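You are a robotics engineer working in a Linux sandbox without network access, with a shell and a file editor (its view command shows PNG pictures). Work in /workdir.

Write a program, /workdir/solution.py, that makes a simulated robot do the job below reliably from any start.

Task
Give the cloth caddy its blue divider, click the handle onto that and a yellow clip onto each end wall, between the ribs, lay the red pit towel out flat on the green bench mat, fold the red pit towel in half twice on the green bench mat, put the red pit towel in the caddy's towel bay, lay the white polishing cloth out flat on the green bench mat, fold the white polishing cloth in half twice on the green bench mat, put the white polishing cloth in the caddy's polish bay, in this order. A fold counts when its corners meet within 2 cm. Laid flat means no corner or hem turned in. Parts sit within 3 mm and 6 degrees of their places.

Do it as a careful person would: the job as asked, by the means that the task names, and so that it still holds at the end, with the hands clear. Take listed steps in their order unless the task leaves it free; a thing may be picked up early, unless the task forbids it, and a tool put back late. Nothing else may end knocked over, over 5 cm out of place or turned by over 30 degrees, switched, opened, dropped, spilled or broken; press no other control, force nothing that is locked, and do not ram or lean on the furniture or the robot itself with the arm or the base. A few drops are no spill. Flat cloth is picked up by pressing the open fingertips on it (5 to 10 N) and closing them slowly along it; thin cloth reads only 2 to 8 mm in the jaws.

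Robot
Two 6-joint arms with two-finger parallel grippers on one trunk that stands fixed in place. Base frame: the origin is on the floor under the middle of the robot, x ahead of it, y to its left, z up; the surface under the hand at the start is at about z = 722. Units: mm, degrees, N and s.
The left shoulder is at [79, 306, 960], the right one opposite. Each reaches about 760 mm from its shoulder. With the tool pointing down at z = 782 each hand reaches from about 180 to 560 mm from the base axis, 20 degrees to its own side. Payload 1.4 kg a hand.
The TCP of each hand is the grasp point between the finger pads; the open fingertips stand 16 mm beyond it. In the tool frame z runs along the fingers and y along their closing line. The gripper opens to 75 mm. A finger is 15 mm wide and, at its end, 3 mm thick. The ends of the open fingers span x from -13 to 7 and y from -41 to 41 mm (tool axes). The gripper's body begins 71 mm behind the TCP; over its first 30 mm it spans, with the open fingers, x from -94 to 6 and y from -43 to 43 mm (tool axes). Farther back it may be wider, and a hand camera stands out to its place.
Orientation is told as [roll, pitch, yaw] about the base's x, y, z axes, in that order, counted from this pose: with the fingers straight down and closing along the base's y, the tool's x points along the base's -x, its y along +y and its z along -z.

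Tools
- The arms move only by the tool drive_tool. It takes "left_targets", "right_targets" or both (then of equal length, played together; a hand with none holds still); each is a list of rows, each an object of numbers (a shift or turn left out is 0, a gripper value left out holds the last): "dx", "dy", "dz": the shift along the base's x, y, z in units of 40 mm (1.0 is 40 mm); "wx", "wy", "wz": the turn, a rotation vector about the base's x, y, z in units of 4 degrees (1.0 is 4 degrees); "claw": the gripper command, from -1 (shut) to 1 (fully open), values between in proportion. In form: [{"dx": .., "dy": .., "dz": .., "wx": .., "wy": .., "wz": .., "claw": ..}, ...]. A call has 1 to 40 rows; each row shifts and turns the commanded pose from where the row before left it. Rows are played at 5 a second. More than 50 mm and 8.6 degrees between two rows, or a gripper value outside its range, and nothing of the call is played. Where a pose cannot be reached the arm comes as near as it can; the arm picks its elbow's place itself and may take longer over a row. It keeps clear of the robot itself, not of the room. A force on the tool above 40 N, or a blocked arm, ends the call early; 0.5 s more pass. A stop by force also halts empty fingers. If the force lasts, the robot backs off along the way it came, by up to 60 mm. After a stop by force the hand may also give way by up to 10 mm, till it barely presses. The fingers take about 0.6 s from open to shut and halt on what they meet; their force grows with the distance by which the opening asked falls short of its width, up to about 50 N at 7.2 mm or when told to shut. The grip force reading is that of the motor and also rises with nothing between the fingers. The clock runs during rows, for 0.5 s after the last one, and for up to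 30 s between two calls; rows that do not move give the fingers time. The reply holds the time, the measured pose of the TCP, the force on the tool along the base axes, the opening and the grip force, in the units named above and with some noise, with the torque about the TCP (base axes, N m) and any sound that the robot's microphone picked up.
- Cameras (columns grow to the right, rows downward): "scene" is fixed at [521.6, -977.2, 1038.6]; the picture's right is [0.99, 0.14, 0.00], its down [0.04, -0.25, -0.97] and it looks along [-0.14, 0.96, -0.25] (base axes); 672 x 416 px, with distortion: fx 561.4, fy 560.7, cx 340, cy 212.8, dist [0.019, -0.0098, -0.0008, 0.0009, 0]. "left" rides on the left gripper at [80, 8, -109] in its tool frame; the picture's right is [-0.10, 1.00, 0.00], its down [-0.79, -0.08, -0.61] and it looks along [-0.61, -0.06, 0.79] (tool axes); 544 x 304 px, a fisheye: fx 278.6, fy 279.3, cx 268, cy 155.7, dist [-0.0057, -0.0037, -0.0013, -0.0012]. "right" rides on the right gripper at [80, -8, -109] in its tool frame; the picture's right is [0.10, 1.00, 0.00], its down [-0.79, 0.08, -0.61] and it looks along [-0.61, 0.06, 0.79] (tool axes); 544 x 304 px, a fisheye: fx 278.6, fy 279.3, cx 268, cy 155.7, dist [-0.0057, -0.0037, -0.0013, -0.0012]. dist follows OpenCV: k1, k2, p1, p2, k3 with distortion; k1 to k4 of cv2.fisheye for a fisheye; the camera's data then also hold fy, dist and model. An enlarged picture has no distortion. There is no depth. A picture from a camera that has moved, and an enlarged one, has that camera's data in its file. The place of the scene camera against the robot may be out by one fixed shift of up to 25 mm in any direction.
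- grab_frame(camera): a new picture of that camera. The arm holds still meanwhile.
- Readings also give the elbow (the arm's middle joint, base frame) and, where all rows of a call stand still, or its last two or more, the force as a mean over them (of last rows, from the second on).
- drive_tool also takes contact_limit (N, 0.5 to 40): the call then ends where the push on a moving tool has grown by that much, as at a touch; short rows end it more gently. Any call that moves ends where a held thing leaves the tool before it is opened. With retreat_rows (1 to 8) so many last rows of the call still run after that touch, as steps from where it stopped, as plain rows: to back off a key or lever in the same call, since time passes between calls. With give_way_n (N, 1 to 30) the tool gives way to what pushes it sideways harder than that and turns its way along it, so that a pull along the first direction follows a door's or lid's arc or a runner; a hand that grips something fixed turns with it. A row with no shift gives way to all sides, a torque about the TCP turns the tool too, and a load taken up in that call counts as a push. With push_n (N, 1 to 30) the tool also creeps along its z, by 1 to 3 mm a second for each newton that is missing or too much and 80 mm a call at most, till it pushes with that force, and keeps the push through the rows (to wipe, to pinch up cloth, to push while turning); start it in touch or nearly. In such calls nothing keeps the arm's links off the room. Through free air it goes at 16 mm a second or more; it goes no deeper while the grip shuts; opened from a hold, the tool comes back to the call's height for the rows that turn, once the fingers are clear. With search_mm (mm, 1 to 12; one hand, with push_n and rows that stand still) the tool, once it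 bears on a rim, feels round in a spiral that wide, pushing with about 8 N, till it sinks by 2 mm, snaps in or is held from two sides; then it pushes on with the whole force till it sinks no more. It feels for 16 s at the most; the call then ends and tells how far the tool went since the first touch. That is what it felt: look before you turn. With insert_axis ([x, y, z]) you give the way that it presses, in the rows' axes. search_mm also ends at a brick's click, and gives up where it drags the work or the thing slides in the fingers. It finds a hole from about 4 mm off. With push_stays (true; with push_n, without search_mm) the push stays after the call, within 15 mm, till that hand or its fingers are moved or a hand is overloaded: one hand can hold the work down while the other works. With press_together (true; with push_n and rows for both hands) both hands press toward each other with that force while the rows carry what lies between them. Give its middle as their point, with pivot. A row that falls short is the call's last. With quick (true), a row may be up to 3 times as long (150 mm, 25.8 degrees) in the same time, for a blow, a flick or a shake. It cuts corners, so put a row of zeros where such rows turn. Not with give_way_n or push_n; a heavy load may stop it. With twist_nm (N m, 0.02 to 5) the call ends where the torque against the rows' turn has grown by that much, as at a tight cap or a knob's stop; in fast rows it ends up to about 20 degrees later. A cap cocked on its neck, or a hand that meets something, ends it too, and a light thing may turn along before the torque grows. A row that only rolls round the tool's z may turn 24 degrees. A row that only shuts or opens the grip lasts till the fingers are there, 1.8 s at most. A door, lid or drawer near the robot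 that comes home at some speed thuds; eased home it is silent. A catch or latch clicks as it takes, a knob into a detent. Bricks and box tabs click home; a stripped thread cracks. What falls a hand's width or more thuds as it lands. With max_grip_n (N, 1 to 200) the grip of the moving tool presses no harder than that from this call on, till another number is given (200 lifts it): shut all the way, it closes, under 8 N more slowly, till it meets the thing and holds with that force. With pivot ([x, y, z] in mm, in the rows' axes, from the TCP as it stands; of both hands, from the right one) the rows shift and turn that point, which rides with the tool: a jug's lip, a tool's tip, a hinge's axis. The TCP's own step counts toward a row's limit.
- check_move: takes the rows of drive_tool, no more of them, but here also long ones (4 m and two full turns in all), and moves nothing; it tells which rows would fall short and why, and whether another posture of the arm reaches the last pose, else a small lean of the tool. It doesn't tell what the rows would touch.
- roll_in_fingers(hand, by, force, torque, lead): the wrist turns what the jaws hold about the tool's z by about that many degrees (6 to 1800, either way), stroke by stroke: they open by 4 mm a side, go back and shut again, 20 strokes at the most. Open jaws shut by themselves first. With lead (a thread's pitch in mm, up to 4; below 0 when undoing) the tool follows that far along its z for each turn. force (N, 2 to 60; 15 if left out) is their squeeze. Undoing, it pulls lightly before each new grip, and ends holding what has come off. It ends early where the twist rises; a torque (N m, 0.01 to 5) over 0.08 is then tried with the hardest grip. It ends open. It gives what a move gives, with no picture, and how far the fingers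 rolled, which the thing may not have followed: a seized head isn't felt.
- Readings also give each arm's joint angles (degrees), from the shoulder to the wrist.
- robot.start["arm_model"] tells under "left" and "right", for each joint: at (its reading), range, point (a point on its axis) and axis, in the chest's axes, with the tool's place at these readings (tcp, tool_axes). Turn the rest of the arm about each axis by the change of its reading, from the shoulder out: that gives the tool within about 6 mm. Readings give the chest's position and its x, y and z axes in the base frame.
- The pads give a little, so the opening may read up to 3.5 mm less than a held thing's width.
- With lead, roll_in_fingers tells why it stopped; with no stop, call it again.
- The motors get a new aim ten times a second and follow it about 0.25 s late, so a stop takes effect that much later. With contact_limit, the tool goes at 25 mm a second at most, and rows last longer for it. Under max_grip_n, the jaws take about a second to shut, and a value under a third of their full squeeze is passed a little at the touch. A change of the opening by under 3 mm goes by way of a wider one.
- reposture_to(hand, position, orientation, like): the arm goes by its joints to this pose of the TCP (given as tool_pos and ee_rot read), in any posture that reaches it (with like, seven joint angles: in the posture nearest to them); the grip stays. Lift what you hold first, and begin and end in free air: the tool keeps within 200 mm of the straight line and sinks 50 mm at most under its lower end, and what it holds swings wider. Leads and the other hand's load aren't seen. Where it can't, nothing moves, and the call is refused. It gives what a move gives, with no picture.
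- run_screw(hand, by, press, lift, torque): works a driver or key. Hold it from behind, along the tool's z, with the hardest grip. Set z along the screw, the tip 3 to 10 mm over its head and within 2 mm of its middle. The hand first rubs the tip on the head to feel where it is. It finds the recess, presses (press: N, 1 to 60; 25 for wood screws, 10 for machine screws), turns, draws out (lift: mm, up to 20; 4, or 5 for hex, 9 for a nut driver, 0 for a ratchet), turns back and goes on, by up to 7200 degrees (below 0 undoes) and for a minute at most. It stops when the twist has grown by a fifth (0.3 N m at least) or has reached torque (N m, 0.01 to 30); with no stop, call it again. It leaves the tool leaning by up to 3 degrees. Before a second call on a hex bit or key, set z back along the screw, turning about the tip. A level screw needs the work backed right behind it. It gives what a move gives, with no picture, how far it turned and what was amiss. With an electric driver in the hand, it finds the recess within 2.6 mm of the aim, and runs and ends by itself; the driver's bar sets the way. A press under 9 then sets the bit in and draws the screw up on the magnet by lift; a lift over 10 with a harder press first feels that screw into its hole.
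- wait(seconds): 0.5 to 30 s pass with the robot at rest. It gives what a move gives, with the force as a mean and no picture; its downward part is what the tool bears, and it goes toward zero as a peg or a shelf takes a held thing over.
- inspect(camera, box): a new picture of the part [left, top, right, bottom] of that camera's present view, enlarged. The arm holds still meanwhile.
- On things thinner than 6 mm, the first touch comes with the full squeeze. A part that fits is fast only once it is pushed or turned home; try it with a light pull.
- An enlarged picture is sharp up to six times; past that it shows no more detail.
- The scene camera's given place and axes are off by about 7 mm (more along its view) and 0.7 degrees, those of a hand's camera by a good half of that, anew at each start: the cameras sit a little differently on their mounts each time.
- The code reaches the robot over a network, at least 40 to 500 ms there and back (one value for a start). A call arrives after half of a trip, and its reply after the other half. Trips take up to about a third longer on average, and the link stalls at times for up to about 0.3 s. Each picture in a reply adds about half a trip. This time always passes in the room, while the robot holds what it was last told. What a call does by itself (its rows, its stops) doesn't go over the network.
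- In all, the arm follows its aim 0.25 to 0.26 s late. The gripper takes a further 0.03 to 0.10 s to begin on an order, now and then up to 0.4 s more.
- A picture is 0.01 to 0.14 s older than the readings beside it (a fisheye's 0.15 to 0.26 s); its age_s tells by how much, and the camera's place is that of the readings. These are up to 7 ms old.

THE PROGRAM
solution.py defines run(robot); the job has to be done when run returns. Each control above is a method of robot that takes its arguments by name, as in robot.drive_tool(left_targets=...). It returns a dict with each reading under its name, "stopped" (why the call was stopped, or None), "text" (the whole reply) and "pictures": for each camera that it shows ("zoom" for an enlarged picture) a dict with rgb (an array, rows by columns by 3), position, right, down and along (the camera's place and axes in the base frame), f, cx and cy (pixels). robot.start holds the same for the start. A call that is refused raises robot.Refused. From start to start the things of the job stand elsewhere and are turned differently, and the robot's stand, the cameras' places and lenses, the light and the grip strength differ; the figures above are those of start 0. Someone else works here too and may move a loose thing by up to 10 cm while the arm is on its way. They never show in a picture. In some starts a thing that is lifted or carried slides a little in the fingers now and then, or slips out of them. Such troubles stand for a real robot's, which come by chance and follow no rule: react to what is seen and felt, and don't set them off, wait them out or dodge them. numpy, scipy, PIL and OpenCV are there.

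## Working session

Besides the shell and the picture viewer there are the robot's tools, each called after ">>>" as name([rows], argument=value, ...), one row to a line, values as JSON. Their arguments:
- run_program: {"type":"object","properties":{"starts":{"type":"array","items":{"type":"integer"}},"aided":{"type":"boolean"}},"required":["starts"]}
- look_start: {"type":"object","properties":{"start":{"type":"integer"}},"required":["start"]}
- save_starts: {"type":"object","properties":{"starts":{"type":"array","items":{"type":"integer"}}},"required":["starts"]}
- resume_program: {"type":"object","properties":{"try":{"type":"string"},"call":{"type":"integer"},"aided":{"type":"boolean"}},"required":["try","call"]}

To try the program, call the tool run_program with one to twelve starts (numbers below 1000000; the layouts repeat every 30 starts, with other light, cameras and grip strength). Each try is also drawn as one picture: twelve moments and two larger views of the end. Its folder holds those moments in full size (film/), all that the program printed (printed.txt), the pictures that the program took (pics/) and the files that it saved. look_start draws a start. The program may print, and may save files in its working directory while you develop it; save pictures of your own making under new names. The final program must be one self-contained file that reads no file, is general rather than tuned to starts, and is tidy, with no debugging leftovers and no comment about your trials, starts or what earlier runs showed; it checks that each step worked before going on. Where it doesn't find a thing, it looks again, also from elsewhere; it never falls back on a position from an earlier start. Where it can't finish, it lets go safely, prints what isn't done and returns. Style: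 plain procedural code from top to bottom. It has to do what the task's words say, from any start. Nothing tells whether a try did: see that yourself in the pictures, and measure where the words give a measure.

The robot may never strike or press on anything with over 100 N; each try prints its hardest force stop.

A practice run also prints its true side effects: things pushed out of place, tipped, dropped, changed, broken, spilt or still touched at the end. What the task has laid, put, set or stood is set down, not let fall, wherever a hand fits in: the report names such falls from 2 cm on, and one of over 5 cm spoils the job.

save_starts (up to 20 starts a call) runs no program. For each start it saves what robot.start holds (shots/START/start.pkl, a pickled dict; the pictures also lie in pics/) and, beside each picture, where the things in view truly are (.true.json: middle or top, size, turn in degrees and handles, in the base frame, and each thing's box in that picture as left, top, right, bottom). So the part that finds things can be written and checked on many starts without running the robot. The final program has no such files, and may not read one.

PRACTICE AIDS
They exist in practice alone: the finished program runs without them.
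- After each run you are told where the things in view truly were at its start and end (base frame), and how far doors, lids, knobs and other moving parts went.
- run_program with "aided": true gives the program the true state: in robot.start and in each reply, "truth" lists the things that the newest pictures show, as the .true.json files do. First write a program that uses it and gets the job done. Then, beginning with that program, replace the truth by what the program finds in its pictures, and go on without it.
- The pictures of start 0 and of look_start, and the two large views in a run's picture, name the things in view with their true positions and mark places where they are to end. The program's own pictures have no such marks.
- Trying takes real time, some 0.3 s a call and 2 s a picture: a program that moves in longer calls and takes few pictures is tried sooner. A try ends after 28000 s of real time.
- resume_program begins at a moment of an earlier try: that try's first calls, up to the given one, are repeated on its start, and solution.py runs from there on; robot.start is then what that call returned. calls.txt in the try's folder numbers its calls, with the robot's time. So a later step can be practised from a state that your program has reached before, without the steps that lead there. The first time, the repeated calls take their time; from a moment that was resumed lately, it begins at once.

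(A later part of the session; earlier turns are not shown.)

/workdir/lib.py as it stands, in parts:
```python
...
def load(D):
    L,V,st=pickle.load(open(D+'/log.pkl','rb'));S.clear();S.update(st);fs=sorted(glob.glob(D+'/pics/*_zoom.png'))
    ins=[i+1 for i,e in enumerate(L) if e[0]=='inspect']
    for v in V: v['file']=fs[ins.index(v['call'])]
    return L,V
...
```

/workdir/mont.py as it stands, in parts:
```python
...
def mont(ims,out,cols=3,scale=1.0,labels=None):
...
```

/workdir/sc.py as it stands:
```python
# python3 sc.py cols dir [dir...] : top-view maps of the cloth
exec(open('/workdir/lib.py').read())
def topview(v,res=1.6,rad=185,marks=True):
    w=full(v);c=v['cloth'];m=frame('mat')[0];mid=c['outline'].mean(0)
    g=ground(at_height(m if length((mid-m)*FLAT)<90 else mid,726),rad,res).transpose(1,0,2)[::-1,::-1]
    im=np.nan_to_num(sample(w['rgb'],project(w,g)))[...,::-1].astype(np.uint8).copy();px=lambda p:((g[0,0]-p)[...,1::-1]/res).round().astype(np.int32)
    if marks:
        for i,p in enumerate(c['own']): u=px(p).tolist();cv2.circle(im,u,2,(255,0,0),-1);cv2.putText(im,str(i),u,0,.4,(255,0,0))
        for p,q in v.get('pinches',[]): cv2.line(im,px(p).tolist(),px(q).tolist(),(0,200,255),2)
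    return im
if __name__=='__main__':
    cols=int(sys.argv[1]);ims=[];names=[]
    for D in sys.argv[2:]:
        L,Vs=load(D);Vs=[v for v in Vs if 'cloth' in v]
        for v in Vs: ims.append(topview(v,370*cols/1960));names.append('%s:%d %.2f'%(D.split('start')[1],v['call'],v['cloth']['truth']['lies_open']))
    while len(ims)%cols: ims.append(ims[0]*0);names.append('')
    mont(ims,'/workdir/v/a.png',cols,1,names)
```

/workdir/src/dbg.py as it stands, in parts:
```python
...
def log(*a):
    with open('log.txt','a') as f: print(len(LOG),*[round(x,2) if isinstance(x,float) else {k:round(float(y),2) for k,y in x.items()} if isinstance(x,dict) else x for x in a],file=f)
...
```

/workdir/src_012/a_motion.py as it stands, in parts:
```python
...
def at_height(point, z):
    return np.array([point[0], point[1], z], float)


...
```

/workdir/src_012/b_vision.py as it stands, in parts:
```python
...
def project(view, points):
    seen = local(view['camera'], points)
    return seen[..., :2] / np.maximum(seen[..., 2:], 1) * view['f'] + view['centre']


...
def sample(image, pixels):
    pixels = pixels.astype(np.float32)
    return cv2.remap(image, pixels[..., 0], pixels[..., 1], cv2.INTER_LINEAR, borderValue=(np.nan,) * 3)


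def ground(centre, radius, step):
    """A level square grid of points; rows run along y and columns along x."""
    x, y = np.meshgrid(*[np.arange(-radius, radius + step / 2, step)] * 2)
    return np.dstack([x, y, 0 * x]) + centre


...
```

```bash
cd /workdir && cat src/c_parts.py; cat mk.sh cs.sh cl.sh ed.py
```

```text
# ---------------------------------------------------------------- finding the parts

SIZE = {'divider': np.array([171.0, 4.0, 62.0]), 'handle': np.array([82.0, 20.0, 20.0]), 'clip': np.array([36.0, 11.0, 18.0])}
COLOUR = {'divider': 'blue', 'handle': 'black', 'clip': 'yellow'}
PLATE, TAB = np.array([171.0, 4.0, 40.0]), np.array([70.0, 4.0, 22.0])
BAY = {'polish': -89.0, 'towel': 89.0}


def part_edges(name):
    """A part's edges, drawn in a little for their rounding."""
    if name != 'divider':
        return box_edges(SIZE[name] - 0.55, np.zeros(3), 2.5, 2)
    plate, tab = box_edges(PLATE - 0.55, -11 * UP, 2, 3), box_edges(TAB - 0.55, 20 * UP, 2, 2)
    free = np.abs(plate[:, 0, 0]) > np.where(plate[:, 0, 2] > 0, 40, 66)
    return np.vstack([plate[free], tab[tab[:, 0, 2] > 12]])


def fit_part(views, name, pose, spread, span, axes=np.eye(3), pivot=None, colour=None):
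    """Fits a part's pose to its outline. Spread: how far it may shift along and turn about the given axes.

    Gives the pose and the share of the outline in view that fits."""
    edges, images = part_edges(name), [tint(view, colour or COLOUR[name]) for view in views]
    basis = np.kron(np.eye(2), axes) * spread
    pivot = pose[0] if pivot is None else pivot
    state, fitted, share = np.zeros(7), pose, 0.0  # the seventh: by how much the whole outline looks wider
    for width, scale in narrowing(span):
        matches, outline_count = [], 0
        for view, image in zip(views, images):
            placed = placed_edges(fitted, edges)
            facing = ((view['camera'][0] - placed[:, :1]) * placed[:, 1:]).sum(2) > 0
            outline = (facing[:, 0] != facing[:, 1]) & np.isfinite(sample(image, project(view, placed[:, :1]))[:, 0])
            found, pixels, normals = find_edges(view, image, placed, width)
            matches.append((view, edges[found & outline, 0], pixels[found & outline], normals[found & outline]))
            outline_count += outline.sum()
        for _ in range(3):
            normal, pull, fitting = np.eye(7), state.copy(), 0
            for view, points, pixels, normals in matches:
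                residual, gradient = misfit(view, place(fitted, points), pixels, normals)
                jacobian = np.c_[by_motion(place(fitted, points), gradient, pivot) @ basis, 0.15 * length(gradient)]
                residual += jacobian[:, 6] * state[6]
                weighted = jacobian.T * weights(residual, 2 * scale) * 4
                normal, pull = normal + weighted @ jacobian, pull + weighted @ residual
                fitting += (np.abs(residual) < 2).sum()
            state -= np.linalg.solve(normal, pull)
            motion = basis @ state[:6]
            fitted = pivot + motion[:3] + turn(motion[3:]) @ (pose[0] - pivot), turn(motion[3:]) @ pose[1]
            share = fitting / max(outline_count, 20)
    note_part(views, name, fitted, share)
    return fitted, share


def part_evidence(view, name, grid):
    """How much each point of a grid looks like a part, from -1 to 1."""
    pixels = project(view, grid)
    if name != 'handle':
        return np.sign(sample(tint(view, COLOUR[name]), pixels))
    light = sample(np.where(view['hidden'], np.nan, view['rgb'].mean(2)), pixels)
    around = cv2.morphologyEx(np.nan_to_num(light), cv2.MORPH_CLOSE, np.ones((35, 35)))
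    evidence = np.clip((0.65 - light / (np.minimum(around, np.percentile(np.nan_to_num(light), 80)) + 1)) * 6, -1, 1)
    floor = local(frame('caddy'), sight_crossing(view, grid, FLOOR))
    on_label = (np.abs(np.abs(floor[..., 0] - 20) - 89) < LABEL[0] / 2 + 1) & (np.abs(floor[..., 1]) < LABEL[1] / 2 + 1)
    on_wall = over_caddy(view, grid, RIM, 0) != over_caddy(view, grid, FLOOR, -8)
    evidence[on_label | on_wall] = np.minimum(evidence[on_label | on_wall], 0.3)
    evidence[(sample(tint(view, 'grey'), pixels) < -0.1) | (sample(tint(view, 'not green'), pixels) < -0.1)] = -1
    return evidence


def spot_part(views, name, centre, radius, known):
    """Looks for an upright part around a point on the surface that it stands on. Gives its pose, or None."""
    size = SIZE[name]
    grid = ground(centre + size[2] / 2 * UP, radius, 1.5 if radius < 120 else 3)
    layers = []
    for view in views:
        layers.append(np.nan_to_num(part_evidence(view, name, grid)))
        for other, other_size in known:
            layers[-1][sample(np.float32(cover(view, place(other, box_corners(other_size + 1)))), project(view, grid)) > 0.5] = -0.3
    pose, score = find_rectangle((np.mean(layers, 0) + np.max(layers, 0)) / 2, grid, size + [0, 16 * (name == 'divider'), 0], 8)
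    note('spot', name, score)
    if score < 0.38:
        return None
    pose, share = fit_part(views, name, pose, np.array([8, 8, 0.5, 0.05, 0.05, 8]), 20 if name == 'divider' else 7)
    return pose if share > 0.45 else None


def find_parts(hand, name):
    """Finds the loose parts of one kind. Gives their poses, and the boxes of all loose parts seen near them."""
    polish, towel = (place(frame('caddy'), [BAY[bay], 0, FLOOR]) for bay in ('polish', 'towel'))
    mat = at_height(frame('mat')[0], MAT_TOP)
    places = [(polish, 90, (0, 60)), (polish, 90, (-60, 30)), (mat + [0, 90, 0], 170, (0,)), (towel, 90, (0, 40)), (polish, 200, (0, 60))]
    if name == 'divider':
        places = [(at_height(mat, FLOOR) + [x, y, 0], 200, (0,)) for x, y in ((160, 50), (160, -100), (0, 0), (160, 220))]
    for centre, radius, spins in places:
        views = []
        for spin in spins:
            travel(hand, sight_pose(hand, centre, 170 + 0.7 * radius, spin, 30 * (name == 'divider'), 0.15 + 0.005 * abs(spin)), 75)
            views.append(look(hand))
            caddy_in_place(views[-1])
        views = [blanked(view, fitted_parts()) for view in views]
        boxes = []
        for kind in ('divider',) if name == 'divider' else ('clip', 'clip', 'handle')[:2 + (name == 'handle')]:
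            pose = spot_part(views, kind, centre, radius, boxes + fitted_parts())
            boxes += [(pose, SIZE[kind])] if pose else []
        if any(size is SIZE[name] for _, size in boxes):
            return [pose for pose, size in boxes if size is SIZE[name]], boxes
    raise RuntimeError(f'no loose {name} was found standing upright')


# ---------------------------------------------------------------- choosing a grip

def grips(name):
    """The ways to hold a part: a cost, the tool's pose in the part's frame, and the width between the jaws."""
    if name == 'divider':
        options = [(abs(tilt - 36) / 10, [0, 0, 22], 90, tilt, [1, 0, 8], TAB[0]) for tilt in range(24, 52, 3)]
    else:
        options = [(abs(tilt) / 10 + abs(shift) / 5, [shift, 0, 4], 0, tilt, [1, 0, 8], SIZE[name][1])
                   for tilt in range(-16, 33, 8) for shift in np.arange(-2, 3) * SIZE[name][0] / 8]
    if name == 'clip':
        options += [(2 + abs(tilt) / 10 + depth / 8, [0, 0, 9], 90, tilt, [2.5, 0, TIP[2] - depth], SIZE[name][0])
                    for tilt in [*range(-24, 32, 8), *range(32, 56, 2)] for depth in ((6, 11, 16) if tilt > 40 else (6,))]
    for cost, point, heading, tilt, pad, width in options:
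        rotation = aim(UP, heading, tilt)[1]
        yield cost, (point - rotation @ pad, rotation), width


def hand_points(hand, gap):
    body = np.array([[x, y, -71] for x in np.linspace(-94, 6, 11) for y in np.linspace(-43, 43, 9)])
    camera = place(S['mount'][hand], box_corners([24] * 3, [0, 0, -15]))
    stalk = camera.mean(0) + [[-x, 0, 4] for x in range(0, 90, 6)]
    return np.vstack([finger_points(gap, -1), finger_points(gap, 1), body, camera, (camera[::2] + camera[1::2]) / 2, stalk])


def caddy_walls():
    boxes = [(centre, size) for side in (-1, 1) for centre, size in
             (([0, 90 * side], [368, 8]), ([180 * side, 0], [8, 188]), ([0, 80 * side], [12, 12]))]
    return [(compose(frame('caddy'), (np.r_[centre, TABLE], np.eye(3))), np.r_[size, 2 * (RIM - TABLE)]) for centre, size in boxes]


def clearance(points, boxes):
    room = points[:, 2].min() - TABLE + 2
    for pose, size in boxes:
        beyond = np.abs(local(pose, points)) - size / 2
        room = min(room, (length(np.maximum(beyond, 0)) + np.minimum(beyond.max(1), 0)).min())
    return room


def awkwardness(hand, pose, points, boxes):
    """A cost that grows as a pose nears the limits of the arm or brings the hand close to something."""
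    spare = min(reserve(hand, pose), reserve(hand, raised(pose, 35)) + 5)
    if spare < -5:
        return np.inf
    room = clearance(place(pose, points), boxes)
    if room >= 0 and pose[0][0] < 380:
        room = min(room, *(trunk_room(balls_at(hand, raised(pose, height))) for height in (0, 45)))
    return np.inf if room < 0 else max(0, 16 - spare) ** 2 / 50 + max(0, 9 - room) ** 2 / 5


def either_way(pose):
    return [pose, (pose[0], pose[1] @ yaw(180))]


def choose_carry(hand, name, source, target, loose, seat):
    """The best way for a hand to take a part from one pose to another."""
    best, shapes = {'cost': np.inf}, {}
    around = caddy_walls() + fitted_parts() + [box for box in loose if box[0] is not source]
    for cost, grip, width in grips(name):
        gap = min(75, width + 15)
        if gap not in shapes:
            shapes[gap] = hand_points(hand, gap)
        body = shapes[gap] if grip[1][2, 2] < -0.8 or name == 'divider' else np.vstack([shapes[gap], np.linspace(TIP, S['mount'][hand][0], 20)[2:]])
        carry = {'hand': hand, 'name': name, 'size': SIZE[name], 'grip': grip, 'width': width, 'gap': gap, 'cost': cost}
        for key, pose, boxes in (('target', target, fitted_parts() if seat else around), ('source', source, around)):
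            if carry['cost'] < best['cost']:
                costs = [awkwardness(hand, compose(way, grip), body, boxes) for way in either_way(pose)]
                carry.update({key: either_way(pose)[np.argmin(costs)], 'cost': carry['cost'] + min(costs)})
        if carry['cost'] < best['cost']:
            best = carry
    return best


def choose_carries(hand, name, sources, seat, loose, direct=True):
    """The carries that bring one of the parts to its seat: one, or two with a change of grip on the mat."""
    options = [(0 if direct else np.inf, [choose_carry(hand, name, source, seat, loose, True)]) for source in sources]
    if name != 'divider' and min(extra + carries[0]['cost'] for extra, carries in options) > 12:
        spots = [(at_height(frame('mat')[0], MAT_TOP + SIZE[name][2] / 2) + [x, y, 0], yaw(angle))
                 for x in (-90, -20, 50, 110) for y in (120, 60, 0) for angle in range(0, 180, 20)]
        onward = [choose_carry(hand, name, spot, seat, loose, True) for spot in spots if all(length(spot[0] - box[0][0]) > 65 for box in loose)]
        options += [(2 + 3 * (helper != hand), [choose_carry(helper, name, source, last['source'], loose, False), last])
                    for last in sorted(onward, key=lambda carry: carry['cost'])[:24] if last['cost'] < np.inf
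                    for helper in SIDE for source in sources]
    costs = [extra + sum(carry['cost'] for carry in carries) for extra, carries in options]
    if min(costs) == np.inf:
        raise RuntimeError(f'the {name} stands where it cannot be gripped')
    note_carries(options[np.argmin(costs)][1])
    return options[np.argmin(costs)][1]


# ---------------------------------------------------------------- fitting the parts

ENTRY = {'divider': 40.0, 'handle': 10.0, 'clip': 14.0}  # how far above its seat a part first meets the caddy or the divider
SEARCH = [(0, 0), (0, 0), (-1.8, -1), (1.8, 1), (0, 0), (-1.8, 1.8), (1.8, -1.8), (-3.3, -1.5), (3.3, 1.5), (0, -2.5), (0, 2.5)]


def seat_of(name, end=0):
    height = {'divider': FLOOR + 31, 'handle': FLOOR + 62, 'clip': RIM - 5}[name]
    return compose(frame('caddy'), (np.array([177.5 * end, 0, height]), yaw(90)))


def as_felt(view, pose):
    """Corrects a pose found in a view by what the arm's model is off by there."""
    return compose(true_pose(view['hand'], view['read'], errors_of(view['hand'])), compose(invert(view['tool']), pose))


def holds(carry):
    return -4.5 < opening(carry['hand']) - carry['width'] < 1.5


def let_go(hand, gap):
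    """Opens the hand where it stands and draws it back."""
    relax(hand)
    plan(hand, claw=opening(hand), rows=1)
    plan(hand, claw=gap, rows=2)
    pause(hand, 2)
    back = raised((place(goal(hand), [0, 0, -10]), goal(hand)[1]), 5)
    plan(hand, back, step=8)
    plan(hand, raised(back, 30), step=15)
    if not play():
        plan(hand, raised(back, 30), gap, step=12)
        play()
    S['held'].pop(hand, None)
    loosen('caddy', 2)


def pick(carry):
    """Grips a part and lifts it. Tells whether the hand has it."""
    hand, name = carry['hand'], carry['name']
    depth = SIZE[name][2] / 2 - place(carry['grip'], [7, 0, TIP[2]])[2]
    change_to(hand)
    travel(hand, raised(compose(carry['source'], carry['grip']), depth + 26), carry['gap'])
    for glance in range(4):
        view = look(hand)
        locate(view)
        source, share = fit_part([blanked(view, fitted_parts())], name, carry['source'], np.array([1.5, 1.5, 0.3, 0.1, 0.1, 3]), 12)
        if share < (0.25 if name == 'handle' else 0.4):
            if not glance:
                return False
            break
        pose = as_felt(view, compose(source, carry['grip']))
        if not glance:
            hover(hand, raised(pose, depth), 9)
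        if line_up(hand, raised(pose, depth), tolerance=1.0 if name == 'divider' else 1.7) and glance:
            break
    note_truth('before grip', name, compose(invert(frame('caddy')), source), tips(hand) - place(pose, TIP))
    dip(hand, max(2, tips(hand)[2] - place(pose, TIP)[2] - depth + 2), 2)
    plan(hand, pose, step=5)
    for _ in range(2):
        if not play() or tool(hand)[0][2] - pose[0][2] < 2.2:
            break
        dip(hand, min(7, tool(hand)[0][2] - pose[0][2]), 2)
    arrived = play() and tool(hand)[0][2] - pose[0][2] < min(4.5, depth - 2)
    note('at grip', tips(hand) - place(pose, TIP), S['reply'][hand + '_wrist_force'])
    if arrived:
        plan(hand, claw=carry['width'] - 3, rows=4)
        plan(hand, claw=0, rows=1)
        pause(hand, 1)
        play()
    note('closed', opening(hand))
    if not arrived or not holds(carry):
        let_go(hand, carry['gap'])
        return False
    S['held'][hand] = carry
    carry['grip'] = carry['picked'] = place(carry['grip'], local(pose, tool(hand)[0]) * [1, 0, 1]), carry['grip'][1]
    plan(hand, raised(pose, 20), step=6)
    plan(hand, raised(pose, 90 if name == 'divider' else 55), step=20)
    play()
    return still_holds(carry)


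def still_holds(carry):
    if not holds(carry):
        S['held'].pop(carry['hand'], None)
    return holds(carry)


def lower(hand, pose, force=0.0):
    """Goes down to a pose in short stages for as long as the hand follows. Gives the height that is left."""
    left = tool(hand)[0][2] - pose[0][2]
    for _ in range(8):
        before = left
        plan(hand, raised(pose, max(-1, left - 10)), rows=4, push=-force * UP)
        play()
        left = tool(hand)[0][2] - pose[0][2]
        note('lower', force, tool(hand)[0] - pose[0], S['reply'][hand + '_wrist_force'])
        if left < 1.5 or before - left < 3:
            break
    return left


def measure_hold(carry, view, colour=None):
    """Finds how the part sits in the fingers: as it was picked up, or else slid from where it last showed."""
    for grip, spread in ((carry['picked'], [1.2, 0.7, 0.8, 1, 2, 1]), (carry['grip'], [4, 1, 4, 1.5, 10, 1.5])):
        pose, share = fit_part([view], carry['name'], compose(view['tool'], invert(grip)), np.array(spread), 32,
                               view['tool'][1], place(view['tool'], [0, 0, 8]), colour)
        if share > 0.42:
            carry['grip'] = compose(invert(pose), view['tool'])
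            return


def set_down(carry):
    hand = carry['hand']
    travel(hand, raised(compose(carry['target'], carry['grip']), 20))
    measure_hold(carry, look(hand, FINGERS), 'not green' if carry['name'] == 'handle' else None)
    plan(hand, raised(compose(carry['target'], carry['grip']), -1), step=4)
    play()
    let_go(hand, carry['gap'])


def engaged(carry, pose):
    """Whether the held part has entered its seat, rather than resting on it or passing beside it."""
    off = local(compose(pose, invert(carry['grip'])), compose(tool(carry['hand']), invert(carry['grip']))[0])
    return off[2] < ENTRY[carry['name']] - 4 and abs(off[1]) < 4.5


def line_up_over(carry, seat):
    """Lines the held part up over a seat by sight. Gives the tool's pose for the seat, or None if the caddy had moved away."""
    hand, entry = carry['hand'], ENTRY[carry['name']]
    for glance in range(5):
        view = look(hand, WIDE)
        if not caddy_in_place(view):
            return None
        pose = as_felt(view, compose(compose(frame('caddy'), seat), carry['grip']))
        if not glance:
            hover(hand, raised(pose, entry), 7)
        if line_up(hand, raised(pose, entry), local(carry['grip'], -carry['size'][2] / 2 * UP)) and glance:
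            break
    return pose


def feel_in(hand, force):
    """Lets the robot feel round for the opening that the held part rests beside."""
    S['reply'] = S['robot'].drive_tool(**{hand + '_targets': [{'claw': -1.0}] * 3}, push_n=force, search_mm=5, insert_axis=[0, 0, -1])
    S['snaps'] += 'heard: snap' in S['reply']['text'] or 'heard: click' in S['reply']['text']
    forget_command(hand)


def insert(carry):
    """Puts the held part into its seat and lets go of it. Tells whether it got that far."""
    hand, name, entry = carry['hand'], carry['name'], ENTRY[carry['name']]
    seat, snaps = compose(invert(frame('caddy')), carry['target']), S['snaps']
    for index, offset in enumerate(SEARCH):
        if name == 'handle' and index % 4 == 0:  # it is too glossy to be measured against the caddy
            travel(hand, sight_pose(hand, place(frame('mat'), [-50, 60, MAT_TOP]), 200, slant=0.5))
            measure_hold(carry, look(hand, FINGERS), 'not green')
        travel(hand, raised(compose(compose(frame('caddy'), seat), carry['grip']), entry + 16), height=CLEAR + 25 * (name == 'divider'))
        if name != 'handle':
            measure_hold(carry, look(hand, AHEAD if name == 'divider' else FINGERS))
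        pose = line_up_over(carry, shifted(seat, np.r_[offset, 0] + V.get('feel', 0) * (name != 'divider') * yaw(RNG.uniform(0, 360))[0]))
        if not still_holds(carry):
            return False
        if not pose:
            continue
        note_truth('above', name, seat, tips(hand) - place(pose, TIP) + np.r_[offset, 0])
        dip(hand, tool(hand)[0][2] - pose[0][2] - entry + 6, 4)
        play()
        note_truth('dipped', name, seat, tips(hand) - place(pose, TIP) + np.r_[offset, 0])
        left = lower(hand, pose)
        if not engaged(carry, pose) and V.get('feel'):
            feel_in(hand, 9)
            left = tool(hand)[0][2] - pose[0][2]
            note_truth('searched', name, seat, tips(hand) - place(pose, TIP))
        for force in (5,) if name == 'divider' else (7, 13):
            if engaged(carry, pose) and S['snaps'] == snaps:
                left = lower(hand, pose, force)
                note_truth('pushed', name, seat, tips(hand) - place(pose, TIP))
        if S['snaps'] > snaps or engaged(carry, pose) and left < 12:
            let_go(hand, carry['gap'])
            note_truth('released', name, seat, 0)
            return True
        relax(hand)
        plan(hand, raised(tool(hand), entry + 14 - left), step=8)
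        play()
        loosen('caddy', 2)
    raise RuntimeError(f'the {name} does not go into its place')


def press_home(hand, name, part, force):
    """Presses on a part's top with the shut fingers."""
    top = part[0] + SIZE[name][2] / 2 * UP
    poses = [aim(top, heading, tilt) for tilt in range(0, 58, 3) for heading in outward(hand, top) + np.array([0, -15, 15, 30])]
    shape = hand_points(hand, 0)
    pose = min(poses, key=lambda pose: awkwardness(hand, pose, shape, fitted_parts() if name == 'clip' else []) + 10 * pose[1][2, 2])
    touch = np.array([np.interp(-pose[1][2, 0], [0, 0.2], [1, 6]), 0, TIP[2]])
    pose = top - pose[1] @ touch, pose[1]
    travel(hand, raised(pose, 20), 0)
    hover(hand, pose, 8)
    line_up(hand, pose, touch, 1.2)
    dip(hand, tool(hand)[0][2] - pose[0][2] + 2, 3)
    plan(hand, rows=4, push=-force * UP)
    play()
    note('press', tool(hand)[0] - pose[0], S['reply'][hand + '_wrist_force'])
    plan(hand, rows=2, push=np.zeros(3))
    plan(hand, raised(pose, 40), step=15)
    play()
    loosen('caddy', 2)


def inspect_seat(name, end):
    """Looks at a part's seat from two sides. Gives the part's pose there, or None if it doesn't show."""
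    views = []
    change_to('left')
    for spin in (-60, 20):
        travel('left', sight_pose('left', seat_of(name, end)[0], 200, spin, 10), 75)
        views.append(look('left'))
        caddy_in_place(views[-1])
    fits = [fit_part(views, name, raised(seat_of(name, end), lift), np.array([1.5, 1.5, 5, 2, 2, 1]), 7) for lift in (0, 6)]
    pose, share = max(fits, key=lambda fit: fit[1])
    return pose if share > 0.35 else None


def made_fast(name, end, snaps):
    """Makes sure that an inserted part is home: by its snap, or else by sight and by pressing on it."""
    for force in (10, 16, 22, 0):
        if S['snaps'] > snaps:
            return True
        pose = inspect_seat(name, end)
        if not pose:
            return False
        home = length(pose[0] - seat_of(name, end)[0]) < 2.5 and pose[1][2, 2] > np.cos(np.radians(1.5 if name == 'divider' else 5))
        if home and (name == 'divider' or not force):
            return True
        if force:
            press_home('left', name, pose, force)
            note_truth('pressed', name, compose(invert(frame('caddy')), seat_of(name, end)), 0)
    return length(pose[0] - seat_of(name, end)[0]) < 4


def clear_way():
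    """Moves the loose parts that the divider would land on to the mat."""
    for _ in range(6):
        change_to('left')
        _, loose = find_parts('left', 'handle')
        spans = [local(frame('caddy'), place(pose, box_corners(size)))[:, 0] for pose, size in loose]
        blocking = [box for box, span in zip(loose, spans) if span.min() < 11 and span.max() > -11]
        if not blocking:
            return
        name = 'clip' if blocking[0][1] is SIZE['clip'] else 'handle'
        carry = choose_carries('left', name, [blocking[0][0]], seat_of(name, name == 'clip'), loose, False)[0]
        if pick(carry):
            set_down(carry)
    raise RuntimeError("a loose part stays in the divider's way")


def mount(hand, name, end=0):
    """Finds a loose part and fits it to the caddy."""
    for _ in range(5):
        change_to(hand)
        sources, loose = find_parts(hand, name)
        carries = choose_carries(hand, name, sources, seat_of(name, end), loose)
        if len(carries) == 2:
            if not pick(carries[0]):
                continue
            set_down(carries[0])
        snaps = S['snaps']
        if pick(carries[-1]) and insert(carries[-1]) and made_fast(name, end, snaps):
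            seat = compose(invert(frame('caddy')), seat_of(name, end))
            S['fitted'] += [(raised(seat, -11), PLATE), (raised(seat, 20), TAB)] if name == 'divider' else [(seat, SIZE[name])]
            return
    raise RuntimeError(f'the {name} could not be picked up and fitted')


#!/bin/bash
# mock runs on two cores
a=();b=();i=0;for s in "$@"; do if ((i%2)); then b+=($s); else a+=($s); fi; i=$((i+1)); done
timeout 560 python3 mock.py "${a[@]}" > /tmp/m1.txt 2>&1 &
timeout 560 python3 mock.py "${b[@]}" > /tmp/m2.txt 2>&1; wait; cat /tmp/m1.txt /tmp/m2.txt | cut -c1-520
#!/bin/bash
# very compact cloth log: ./cs.sh batch starts...
b=$1; shift
for s in $@; do echo "== $s"; grep -E "=====|  true|--- op|spread|slide|FLAT|would not|EXC|stow|over bay|Error" runs/${b}_start$s/log.txt | grep -v TEXT | sed -E 's/own \[\[.*\]\] d/d/; s/; the commanded pose.*//; s/ +/ /g; s/true open//; s/\.0 / /g; s/, /,/g; s/--- op [0-9]+ [0-9.]+/op/; s/^[0-9]+ (op|spread|slide|FLAT|stow)/\1/' | cut -c1-90 | awk '/^[0-9]/{printf "\n%s", $0; next} {printf " | %s", $0}'; echo; done
#!/bin/bash
# compact cloth log
grep -v "locate\|fingertips\| lifted \|hardest press" runs/$1/log.txt | sed -e 's/ hand out of reach, approached as far as the arm can: row [0-9]* (/ OOR /g; s/the arm would meet the //g; s/lay_flat>//; s/, /,/g' | cut -c1-${2:-150}
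import re
def sub(f,a,b,n=1):
    s=open('/workdir/src/'+f).read();assert s.count(a)>=1,(f,a);assert n==0 or s.count(a)==n,(f,a,s.count(a));open('/workdir/src/'+f,'w').write(s.replace(a,b))
def setdef(f,name,new):
    s=open('/workdir/src/'+f).read();m=re.search(r'^def '+name+r'\(.*?\n\n\n',s,re.S|re.M);assert m,name
    open('/workdir/src/'+f,'w').write(s[:m.start()]+(new.strip('\n')+'\n\n\n' if new.strip() else '')+s[m.end():])
```

```bash
cd /workdir && cat sc2.py && python3 -c "
import pickle
L,V,S=pickle.load(open('runs/012_start33/log.pkl','rb'))
for t in L[80][2]['truth']:
    if 'cloth' in t['name'] and 'caddy' not in t['name']: print(t)
print(L[80][2]['text'][-600:])
" && ./cs.sh 012 33 36 55 84 41 | cut -c1-130 | head -90
```

```text
# python3 sc2.py cols batch start:from-to ...
import sys;A=sys.argv[1:];sys.argv=sys.argv[:1]
from sc import *
cols=int(A[0]);ims=[];names=[]
for a in A[2:]:
    s,r=a.split(':');i,j=map(int,r.split('-'));L,Vs=load(f'runs/{A[1]}_start{s}')
    for v in Vs:
        if 'cloth' in v and i<=v['call']<=j: ims.append(topview(v,370*cols/1960));names.append('%s:%d %.2f'%(s,v['call'],v['cloth']['truth']['lies_open']))
while len(ims)%cols: ims.append(ims[0]*0);names.append('')
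mont(ims,'/workdir/v/a.png',cols,1,names)
{'name': 'white polishing cloth', 'centre': [387.0, -223.0, 727.0], 'corners': [[503.0, -355.0, 725.0], [519.0, -99.0, 725.0], [262.0, -98.0, 725.0], [275.0, -346.0, 735.0]], 'top_z': 748.0, 'own_corners': [[295.0, -347.0, 725.0], [503.0, -355.0, 725.0], [519.0, -99.0, 725.0], [262.0, -98.0, 725.0]], 'lies_open': 0.92}
ngles: [64.1, 45.7, 0.0, 80.1, 39.2, 86.7, -20.1]
left_elbow: [151.2, 111.1, 1144.4]
right_tool_pos: [279.7, -356.2, 805.5]
right_ee_rot: [2.9, -1.0, -99.8]
right_wrist_force: [-0.7, 0.6, -1.6]
right_moment: [-0.04, -0.01, -0.04]
right_opening: 32.8
right_grasp_force: 0.0
right_joint angles: [-25.0, 4.7, 0.0, 143.5, 28.7, 90.2, 74.8]
right_elbow: [100.3, -317.8, 1226.5]
left joints allow a turn about the tool's z of: [100.0, -140.0]
right joints allow a turn about the tool's z of: [40.0, -210.0]
chest position: [-0.1, -0.1, 960.0]
chest axes: [[1.0, 0.0, 0.0], [0.0, 1.0, 0.0], [0.0, 0.0, 1.0]]
== 33

28  0.27 top 783 d [64,166,105,150,192,163] | op 36 7 iron 0 0
37  0.58 top 765 d [174,176,134,238,211,289] | op 36 7 iron 10 0 | spread 191.47 42.02 away False 67
46  0.72 top 759 d [245,226,151,226,299,296] | op 38 11 plain 0 0.0 | spread 204.57 45.81 away True 107
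54  0.87 top 749 d [228,227,227,255,330,332] | op 38 6 iron 10 0.8 | slide [-1 -0 -0.0]
60  0.93 top 745 d [240,236,243,254,346,341] | op 38 11 iron 0 0.8 | spread 235.59 46.01 away False 92
69  0.95 top 748 d [253,253,256,245,359,352] | op 38 6 plain 10 0.0 | slide [ 1 -0 0.0]
73  0.98 top 738 d [256,245,256,255,362,353] | op 30 6 iron 0 0.0 | spread 244.51 33.75 away False 87
83  0.92 top 748 d [208,256,257,251,334,352] | op 30 11 iron 0 0.8 | slide [1 0 0.0]
85 the white polishing cloth would not lie flat
87  0.92 top 748 d [233,245,255,253,346,350]
87 ===== fold 229.5 {'stow': 'two','span4': 40}
116  0.53 top 737 d [28,253,15,257,242,268]
116 ===== fold2 275.6
133  0.29 top 747 d [28,46,18,12,22,40]
134 ===== stow 308.2 two | stow 13.86 ['left','right'] [ 1 -0.1 0.0] 93.76
140 over bay open 0.18 top 929 d [7,163,150,19,155,21] | stowed open 0.2 top 790 d [16,151,134,32,142,48]
148  0.52 top 772 d [90,203,163,190,202,254] | op 36 7 iron 0 0
155  0.73 top 756 d [136,255,248,221,246,339] | op 30 11 iron 0 0 | spread 289.87 31.91 away True 163
168  0.4 top 770 d [178,192,206,169,106,43] | op 36 7 iron 10 0
176  0.34 top 768 d [146,163,133,138,90,41] | op 36 7 plain 10 0
185  0.34 top 768 d [151,167,129,138,88,50] | op 36 7 iron 10 0 | spread 196.03 24.31 away True -158
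197  0.76 top 754 d [104,254,220,249,347,218] | op 30 6 iron 10 0 | spread 226.92 24.46 away False -178
207  0.44 top 772 d [75,249,121,158,186,233] | op 36 7 plain 0 0 | spread 272.94 36.45 away True 68
220  0.55 top 752 d [198,249,114,225,112,321] | op 36 7 iron 0 0
222 the red pit towel would not lie flat
224  0.55 top 752 d [198,249,114,225,112,321]
== 36

30  0.24 top 781 d [56,121,95,170,167,153] | op 36 7 iron 0 0
37  0.53 top 764 d [198,144,147,213,171,288] | op 36 7 iron 0 0 | spread 209.06 41.51 away False 64
49  0.74 top 756 d [255,163,175,232,252,313] | op 30 11 iron 0 0.8 | spread 215.61 33.43 away False -170
61  0.89 top 748 d [217,221,252,241,333,324] | op 38 6 iron 10 0.0 | slide [1 0 0.0]
65  0.98 top 736 d [246,253,249,252,355,352] | op 30 11 plain 0 0.0
74  0.96 top 738 d [249,254,251,237,349,352] | op 30 11 plain 0 0.0 | slide [1 0 0.0]
78  1 top 734 d [253,256,256,254,361,359] | op 30 11 iron 10 0.0
87  0.96 top 738 d [251,255,255,235,350,355] | op 30 6 plain 0 0.0 | slide [1 0 0.0]
87 the white polishing cloth would not lie flat
89  0.96 top 738 d [251,255,255,235,350,355]
89 ===== fold 222.2 {'stow': 'corner','span4': 46}
121  0.51 top 746 d [254,13,255,12,266,242]
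121 ===== fold2 279.2
142  0.33 top 759 d [29,61,42,119,88,97]
143 ===== stow 314.2 corner | stow 17.13 ['right'] [ 0.1 -1 0.0] 108.73
148 over bay open 0.4 top 943 d [219,172,124,150,266,175] | stowed open 0.28 top 768 d [113,160,101,124,224,94]
158  0.38 top 776 d [117,203,140,96,143,212] | op 36 7 plain 0 0
165  0.93 top 746 d [203,256,248,208,269,364] | op 38 6 plain 10 2 | spread 252.65 41.48 away True 164
172  0.95 top 748 d [259,246,255,221,356,337] | op 38 11 iron 10 0 | slide [-1 -0 -0.0]
176  0.99 top 733 d [255,254,259,256,366,357] | FLAT
176 ===== fold 406.8 {'stow': 'centre','span4': 74,'fold2': 'over'}
200  0.52 top 740 d [259,22,258,13,271,246]
200 ===== fold2 458.6
207  0.27 top 779 d [24,30,27,20,8,4]
208 ===== stow 476.5 centre | stow 2 ['left'] [0.7 0.7 0.0] 60.09
214 over bay open 0.19 top 902 d [103,19,31,81,111,32] | stowed open 0.24 top 792 d [121,75,32,64,89,97]
== 55

30  0.25 top 779 d [62,170,76,172,182,187] | op 36 7 iron 10 0
37  0.54 top 769 d [155,142,173,225,178,293] | op 36 7 iron 10 0 | spread 192.74 39.83 away True 126
46  0.74 top 751 d [255,158,159,238,223,311] | op 30 6 iron 0 0.0 | spread 230.54 32.54 away False 103
56  0.96 top 743 d [246,255,255,254,355,359] | op 30 6 iron 10 0.8 | slide [1 0 0.0]
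58  0.96 top 743 d [246,255,255,254,355,359] | op 30 11 iron 0 0.8 | spread 214.76 34.09 away True 86
68  0.93 top 749 d [258,210,246,245,332,346] | op 30 6 iron 0 0.0 | slide [-1 -0 -0.0]
72  0.97 top 744 d [258,228,248,249,339,355] | op 30 6 iron 0 0.8 | spread 234.17 32.94 away False 92
82  0.94 top 743 d [246,251,252,250,361,345] | op 30 6 iron 10 0.0 | slide [1 0 0.0]
82 the white polishing cloth would not lie flat
84  0.94 top 743 d [246,251,252,250,361,345]
84 ===== fold 222.6 {'stow': 'closed','span4': 40}
104  0.52 top 742 d [257,17,251,27,259,251]
104 ===== fold2 270.3
117  0.28 top 750 d [8,18,1,25,25,17]
118 ===== stow 310.5 closed | stow 4.76 ['right'] [-0.7 0.7 0.0] 121.57
124 over bay open 0.13 top 965 d [42,3,61,17,45,58] | stowed open 0.22 top 773 d [34,2,46,29,35,47]
134  0.47 top 768 d [90,204,132,188,198,247] | op 36 7 plain 10 0
141  0.72 top 753 d [123,255,244,249,271,336] | op 38 11 iron 0 0
148  0.47 top 752 d [129,151,215,236,24,324] | op 36 7 iron 10 0 | spread 191.23 40.83 away True 135
157  0.5 top 750 d [218,234,211,246,36,341] | op 36 7 iron 0 0 | spread 202.88 25.81 away True 89
170  0.96 top 734 d [251,257,249,243,349,357] | op 30 11 plain 10 0 | slide [-1 -0 -0.0]
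174  1 top 735 d [256,256,256,252,356,364] | FLAT
174 ===== fold 482.2 {'stow': 'corner','span4': 60,'fold2': 'over'}
200  0.51 top 743 d [24,257,6,255,256,256]
200 ===== fold2 533.3
207  0.28 top 756 d [20,10,19,16,17,12]
208 ===== stow 551.2 corner | stow 2.4 ['left'] [0.7 0.7 0.0] 107.71
213 over bay open 0.19 top 951 d [108,97,16,15,18,93] | stowed open 0.27 top 769 d [50,31,23,19,42,40]
== 84

30  0.27 top 773 d [55,159,129,143,186,160] | op 36 7 iron 10 0
40  0.57 top 765 d [146,162,222,194,212,290] | op 36 7 plain 10 0 | spread 225.04 26.67 away False 132
```

```bash
cd /workdir && python3 sc2.py 5 012 33:54-87 36:61-89 55:56-84 && python3 -c "
from PIL import Image;print(Image.open('/workdir/v/a.png').size)"
```

```text
(1965, 1572)
```

View /workdir/v/a.png

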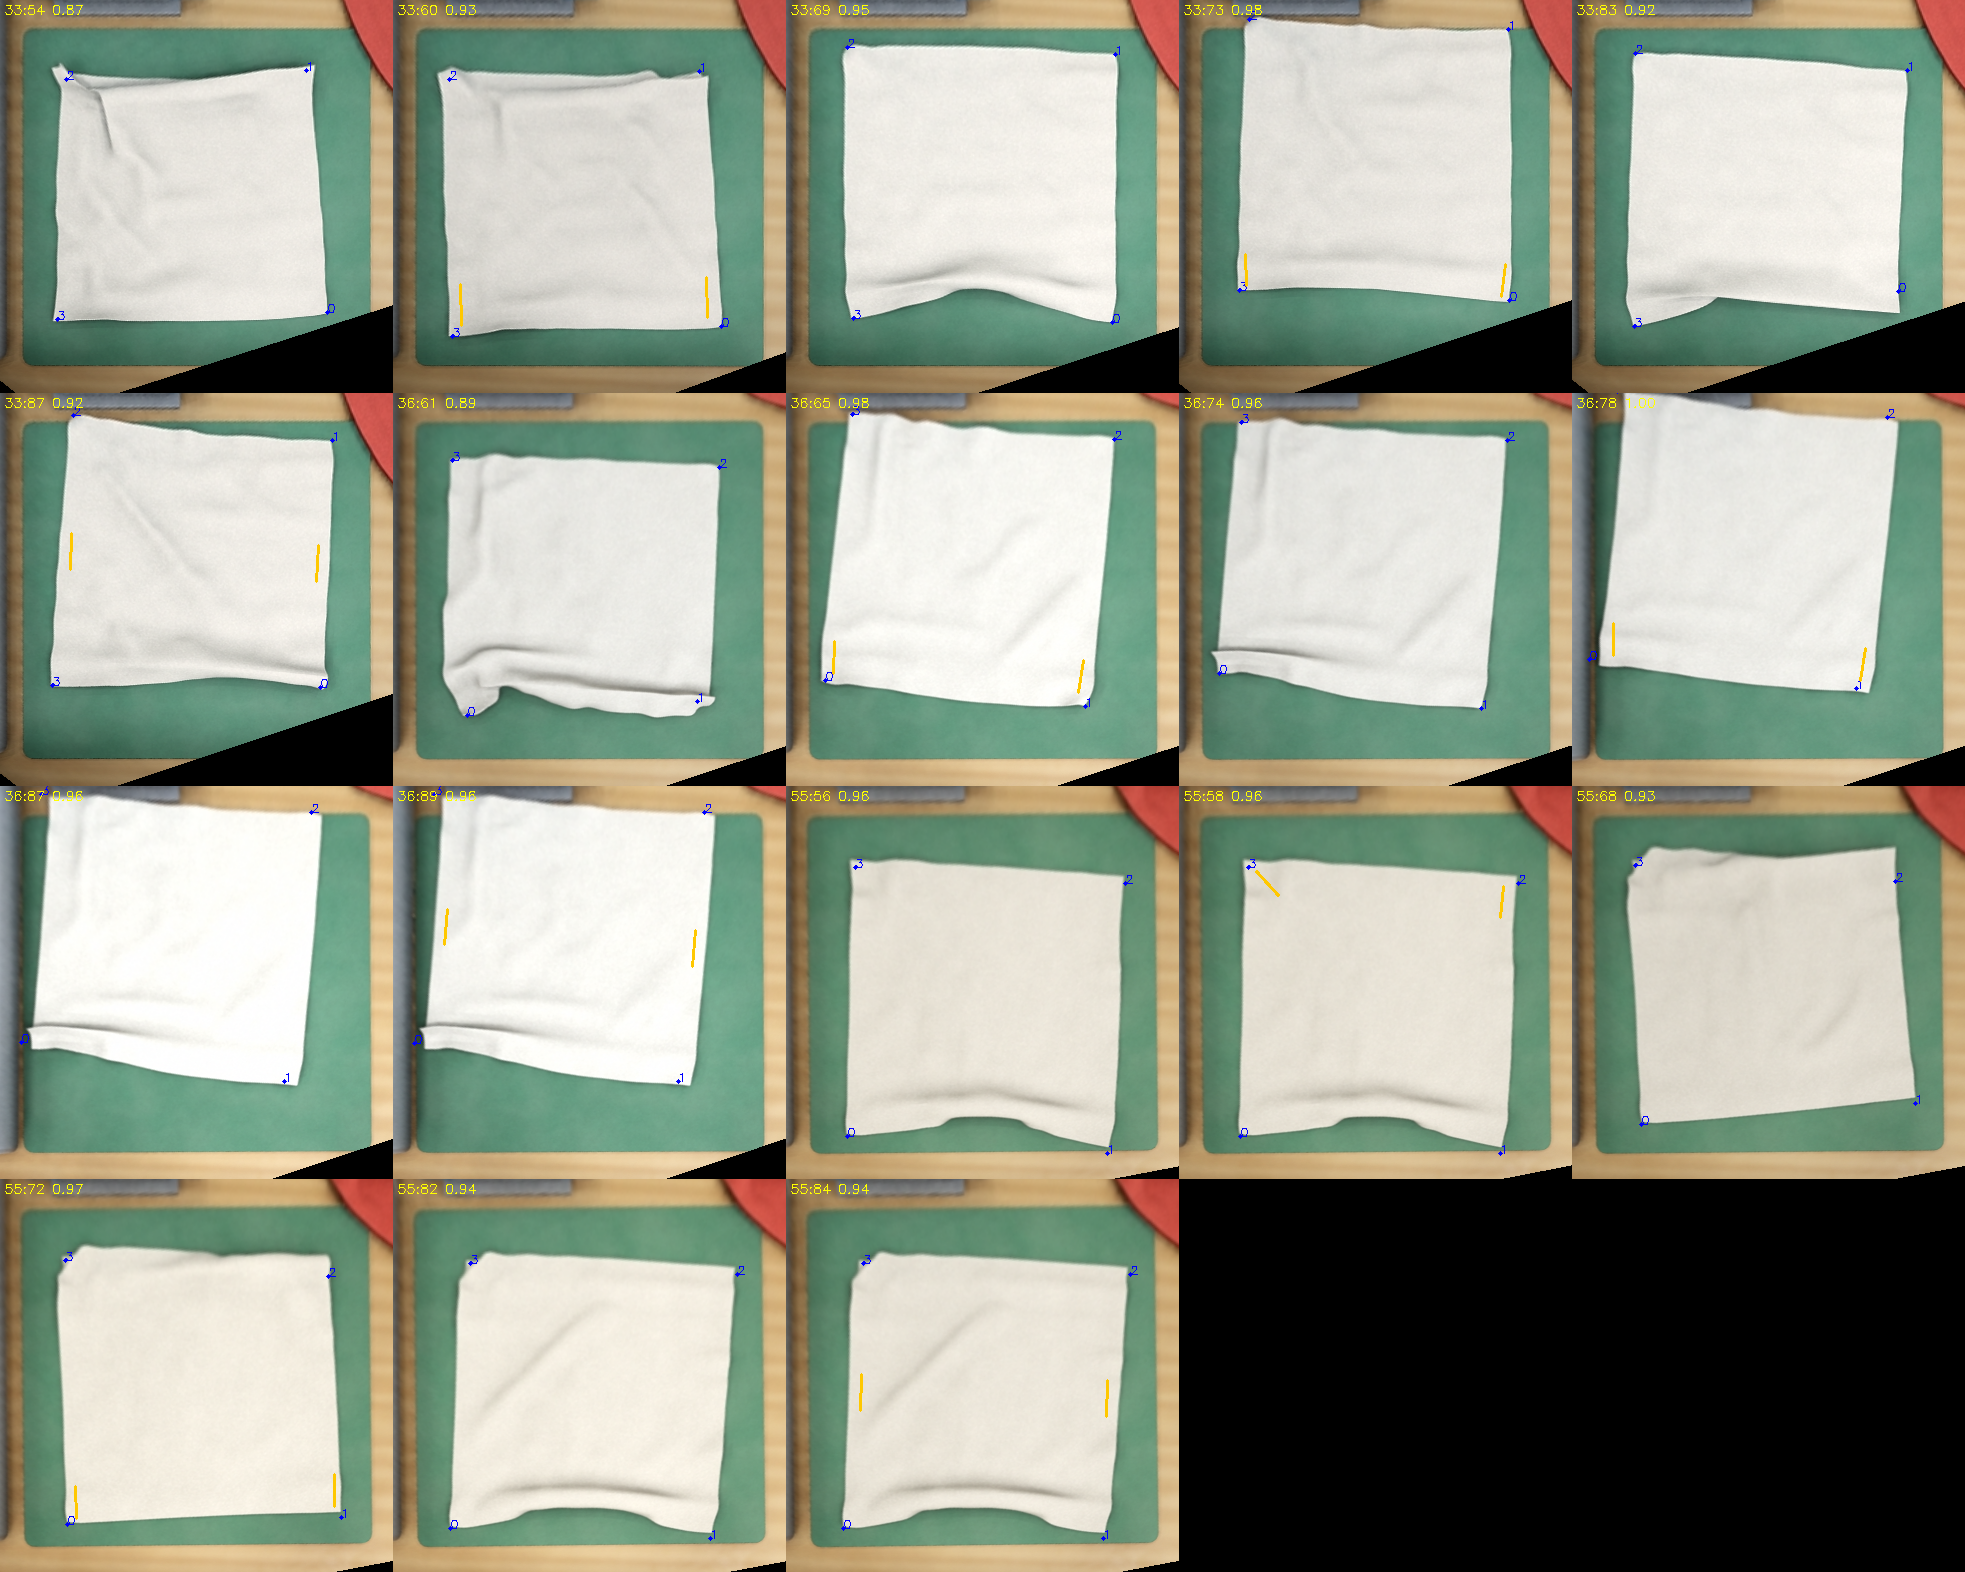

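```bash
cd /workdir && cat sc.py | head -30; cat > t45.py <<'E'
# corner close-ups: python3 t45.py cols batch start:call:corner ...
import sys;A=sys.argv[1:];sys.argv=sys.argv[:1]
from sc import *
cols=int(A[0]);ims=[];names=[]
for a in A[2:]:
    s,c,k=a.split(':');L,Vs=load(f'runs/{A[1]}_start{s}')
    v=[v for v in Vs if v['call']==int(c)][0];o=v['cloth']['own'][int(k)]
    g=ground(at_height(o,727),45,0.25);g=g.transpose(1,0,2)[::-1,::-1]
    im=np.nan_to_num(sample(np.float32(v['rgb']),project(v,g)));im=np.clip((im-60)*1.3,0,255).astype(np.uint8).copy()
    cv2.circle(im,(180,180),2,(0,0,255),-1);ims.append(im);names.append('%s z%d'%(a,o[2]-724))
while len(ims)%cols: ims.append(ims[0]*0);names.append('')
mont(ims,'/workdir/v/a.png',cols,1,names)
E
python3 t45.py 5 012 55:37:3 55:46:3 55:56:3 55:68:3 55:72:3 55:82:3 33:54:2 33:60:2 33:83:0 55:72:2; ./cs.sh 012 84 41 35 34 48| cut -c1-100 | grep -E "==|0\.[89]|  1 " | sed 's/| op [^|]*//' | head -60
```

```text
# python3 sc.py cols dir [dir...] : top-view maps of the cloth
exec(open('/workdir/lib.py').read())
def topview(v,res=1.6,rad=185,marks=True):
    w=full(v);c=v['cloth'];m=frame('mat')[0];mid=c['outline'].mean(0)
    g=ground(at_height(m if length((mid-m)*FLAT)<90 else mid,726),rad,res).transpose(1,0,2)[::-1,::-1]
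    im=np.nan_to_num(sample(w['rgb'],project(w,g)))[...,::-1].astype(np.uint8).copy();px=lambda p:((g[0,0]-p)[...,1::-1]/res).round().astype(np.int32)
    if marks:
        for i,p in enumerate(c['own']): u=px(p).tolist();cv2.circle(im,u,2,(255,0,0),-1);cv2.putText(im,str(i),u,0,.4,(255,0,0))
        for p,q in v.get('pinches',[]): cv2.line(im,px(p).tolist(),px(q).tolist(),(0,200,255),2)
    return im
if __name__=='__main__':
    cols=int(sys.argv[1]);ims=[];names=[]
    for D in sys.argv[2:]:
        L,Vs=load(D);Vs=[v for v in Vs if 'cloth' in v]
        for v in Vs: ims.append(topview(v,370*cols/1960));names.append('%s:%d %.2f'%(D.split('start')[1],v['call'],v['cloth']['truth']['lies_open']))
    while len(ims)%cols: ims.append(ims[0]*0);names.append('')
    mont(ims,'/workdir/v/a.png',cols,1,names)
== 84
67  0.88 top 737 d [250,187,251,211,320,319] | slide [-1 -0 -0.0]
71  0.89 top 749 d [253,213,253,236,336,339] | spread 228.78 39.93 away True 
78  0.86 top 746 d [249,199,257,207,322,325] | slide [-1 -0 -0.0]
82  0.93 top 746 d [253,220,255,229,335,343] | spread 233.2 33.6 away True 92
92  0.88 top 747 d [252,199,257,216,330,326]
92 ===== fold 258.5 {'stow': 'two','span4': 46}
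122 ===== fold2 310.3
148 ===== stow 357.3 two
== 41
46  0.8 top 753 d [238,172,236,218,276,334] | spread 225.55 39.65 away False 
63  0.89 top 745 d [251,230,237,244,332,348] | slide [-1 0 -0.0]
67  0.93 top 744 d [255,232,239,253,335,357] | spread 230.14 46.82 away False 
74  0.9 top 745 d [256,249,229,223,350,325] | slide [ 1 -0 0.0]
78  0.92 top 745 d [258,243,248,236,360,335] | spread 210.92 42.84 away True 
85  0.97 top 740 d [256,254,240,249,361,345]
85 ===== fold 271.3 {'stow': 'corner','span4': 40}
106 ===== fold2 319.2
121 ===== stow 355.7 corner | stow 6.16 ['right'] [ 0 -1 0.0] 116.97
177  0.91 top 745 d [251,240,168,259,279,360] | spread 245.16 46.9 away False 85
184  0.87 top 741 d [185,258,213,249,314,330] | slide [1 0 0.0]
188  0.87 top 750 d [219,234,254,252,331,346] | spread 237.46 40.47 away False 8
== 35
44  0.92 top 747 d [259,247,230,224,352,325] | slide [-1 0 -0.0]
48  0.95 top 749 d [253,255,241,247,364,340] | spread 229.01 38.97 away False 9
58  0.97 top 739 d [248,243,257,247,355,348] | slide [ 1 -0 0.0]
62  0.99 top 738 d [252,250,253,256,355,359] | FLAT
62 ===== fold 158.9 {'stow': 'corner','span4': 74,'fold2': 'over'}
89 ===== fold2 209.8
99 ===== stow 229.4 corner | stow 2 ['left'] [0.9 0.4 0.0] 119.04
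146  0.85 top 753 d [204,249,230,255,341,323] | slide [-1 0 -0.0]
150  0.91 top 750 d [224,241,254,255,350,338] | spread 245.15 41.51 away False 
160  0.91 top 749 d [251,256,229,249,353,343] | slide [ 1 -0 0.0]
164  0.97 top 743 d [257,253,253,245,360,353] | spread 229.22 37.77 away True 
174  0.9 top 751 d [245,230,213,257,330,337] | slide [-1 -0 -0.0]
178  0.98 top 734 d [249,248,255,255,355,357]
178 ===== fold 480.6 {'stow': 'corner','span4': 56}
210 ===== fold2 533.8
223 ===== stow 563.1 corner | stow 24.64 ['right'] [-0 1 0.0] 86.77
== 34
72  0.84 top 753 d [256,247,223,209,326,333] | spread 238.86 35.85 away True 17
== 48
50  0.92 top 744 d [257,256,238,239,348,351] | slide [-1 -0 -0.0]
56  0.98 top 737 d [249,258,251,257,357,360] | FLAT
56 ===== fold 137.6 {'stow': 'corner','span4': 66,'fold2': 'drape'}
69 ===== fold2 169.1
86 ===== stow 208.1 corner | stow 4.56 ['right'] [ 0.6 -0.8 0.0] 104.32
120  0.79 top 751 d [235,248,194,224,316,319] | spread 224.58 41.92 away True 
127  0.86 top 750 d [240,230,240,237,340,329] | slide [-1 -0 -0.0]
131  0.93 top 747 d [249,243,254,237,348,347] | spread 226.58 27.62 away True -
138  0.99 top 734 d [253,253,242,247,355,347] | slide [-1 -0 -0.0]
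142  0.99 top 734 d [253,254,243,247,356,348] 
151  0.99 top 734 d [252,255,243,249,357,349] | slide [1 0 0.0]
155  0.97 top 737 d [253,256,235,248,353,350]
155 ===== fold 430.3 {'stow': 'closed','span4': 46}
197  0.97 top 736 d [253,254,251,234,352,348]
226 ===== fold2 546.9
246 ===== stow 595.4 closed | stow 2.97 ['right'] [-0.6 0.8 0.0] 86.2Traceback (most recent call last):
  File "/workdir/t45.py", line 9, in <module>
    im=np.nan_to_num(sample(np.float32(v['rgb']),project(v,g)));im=np.clip((im-60)*1.3,0,255).astype(np.uint8).copy()
                                       ~^^^^^^^
KeyError: 'rgb'
```

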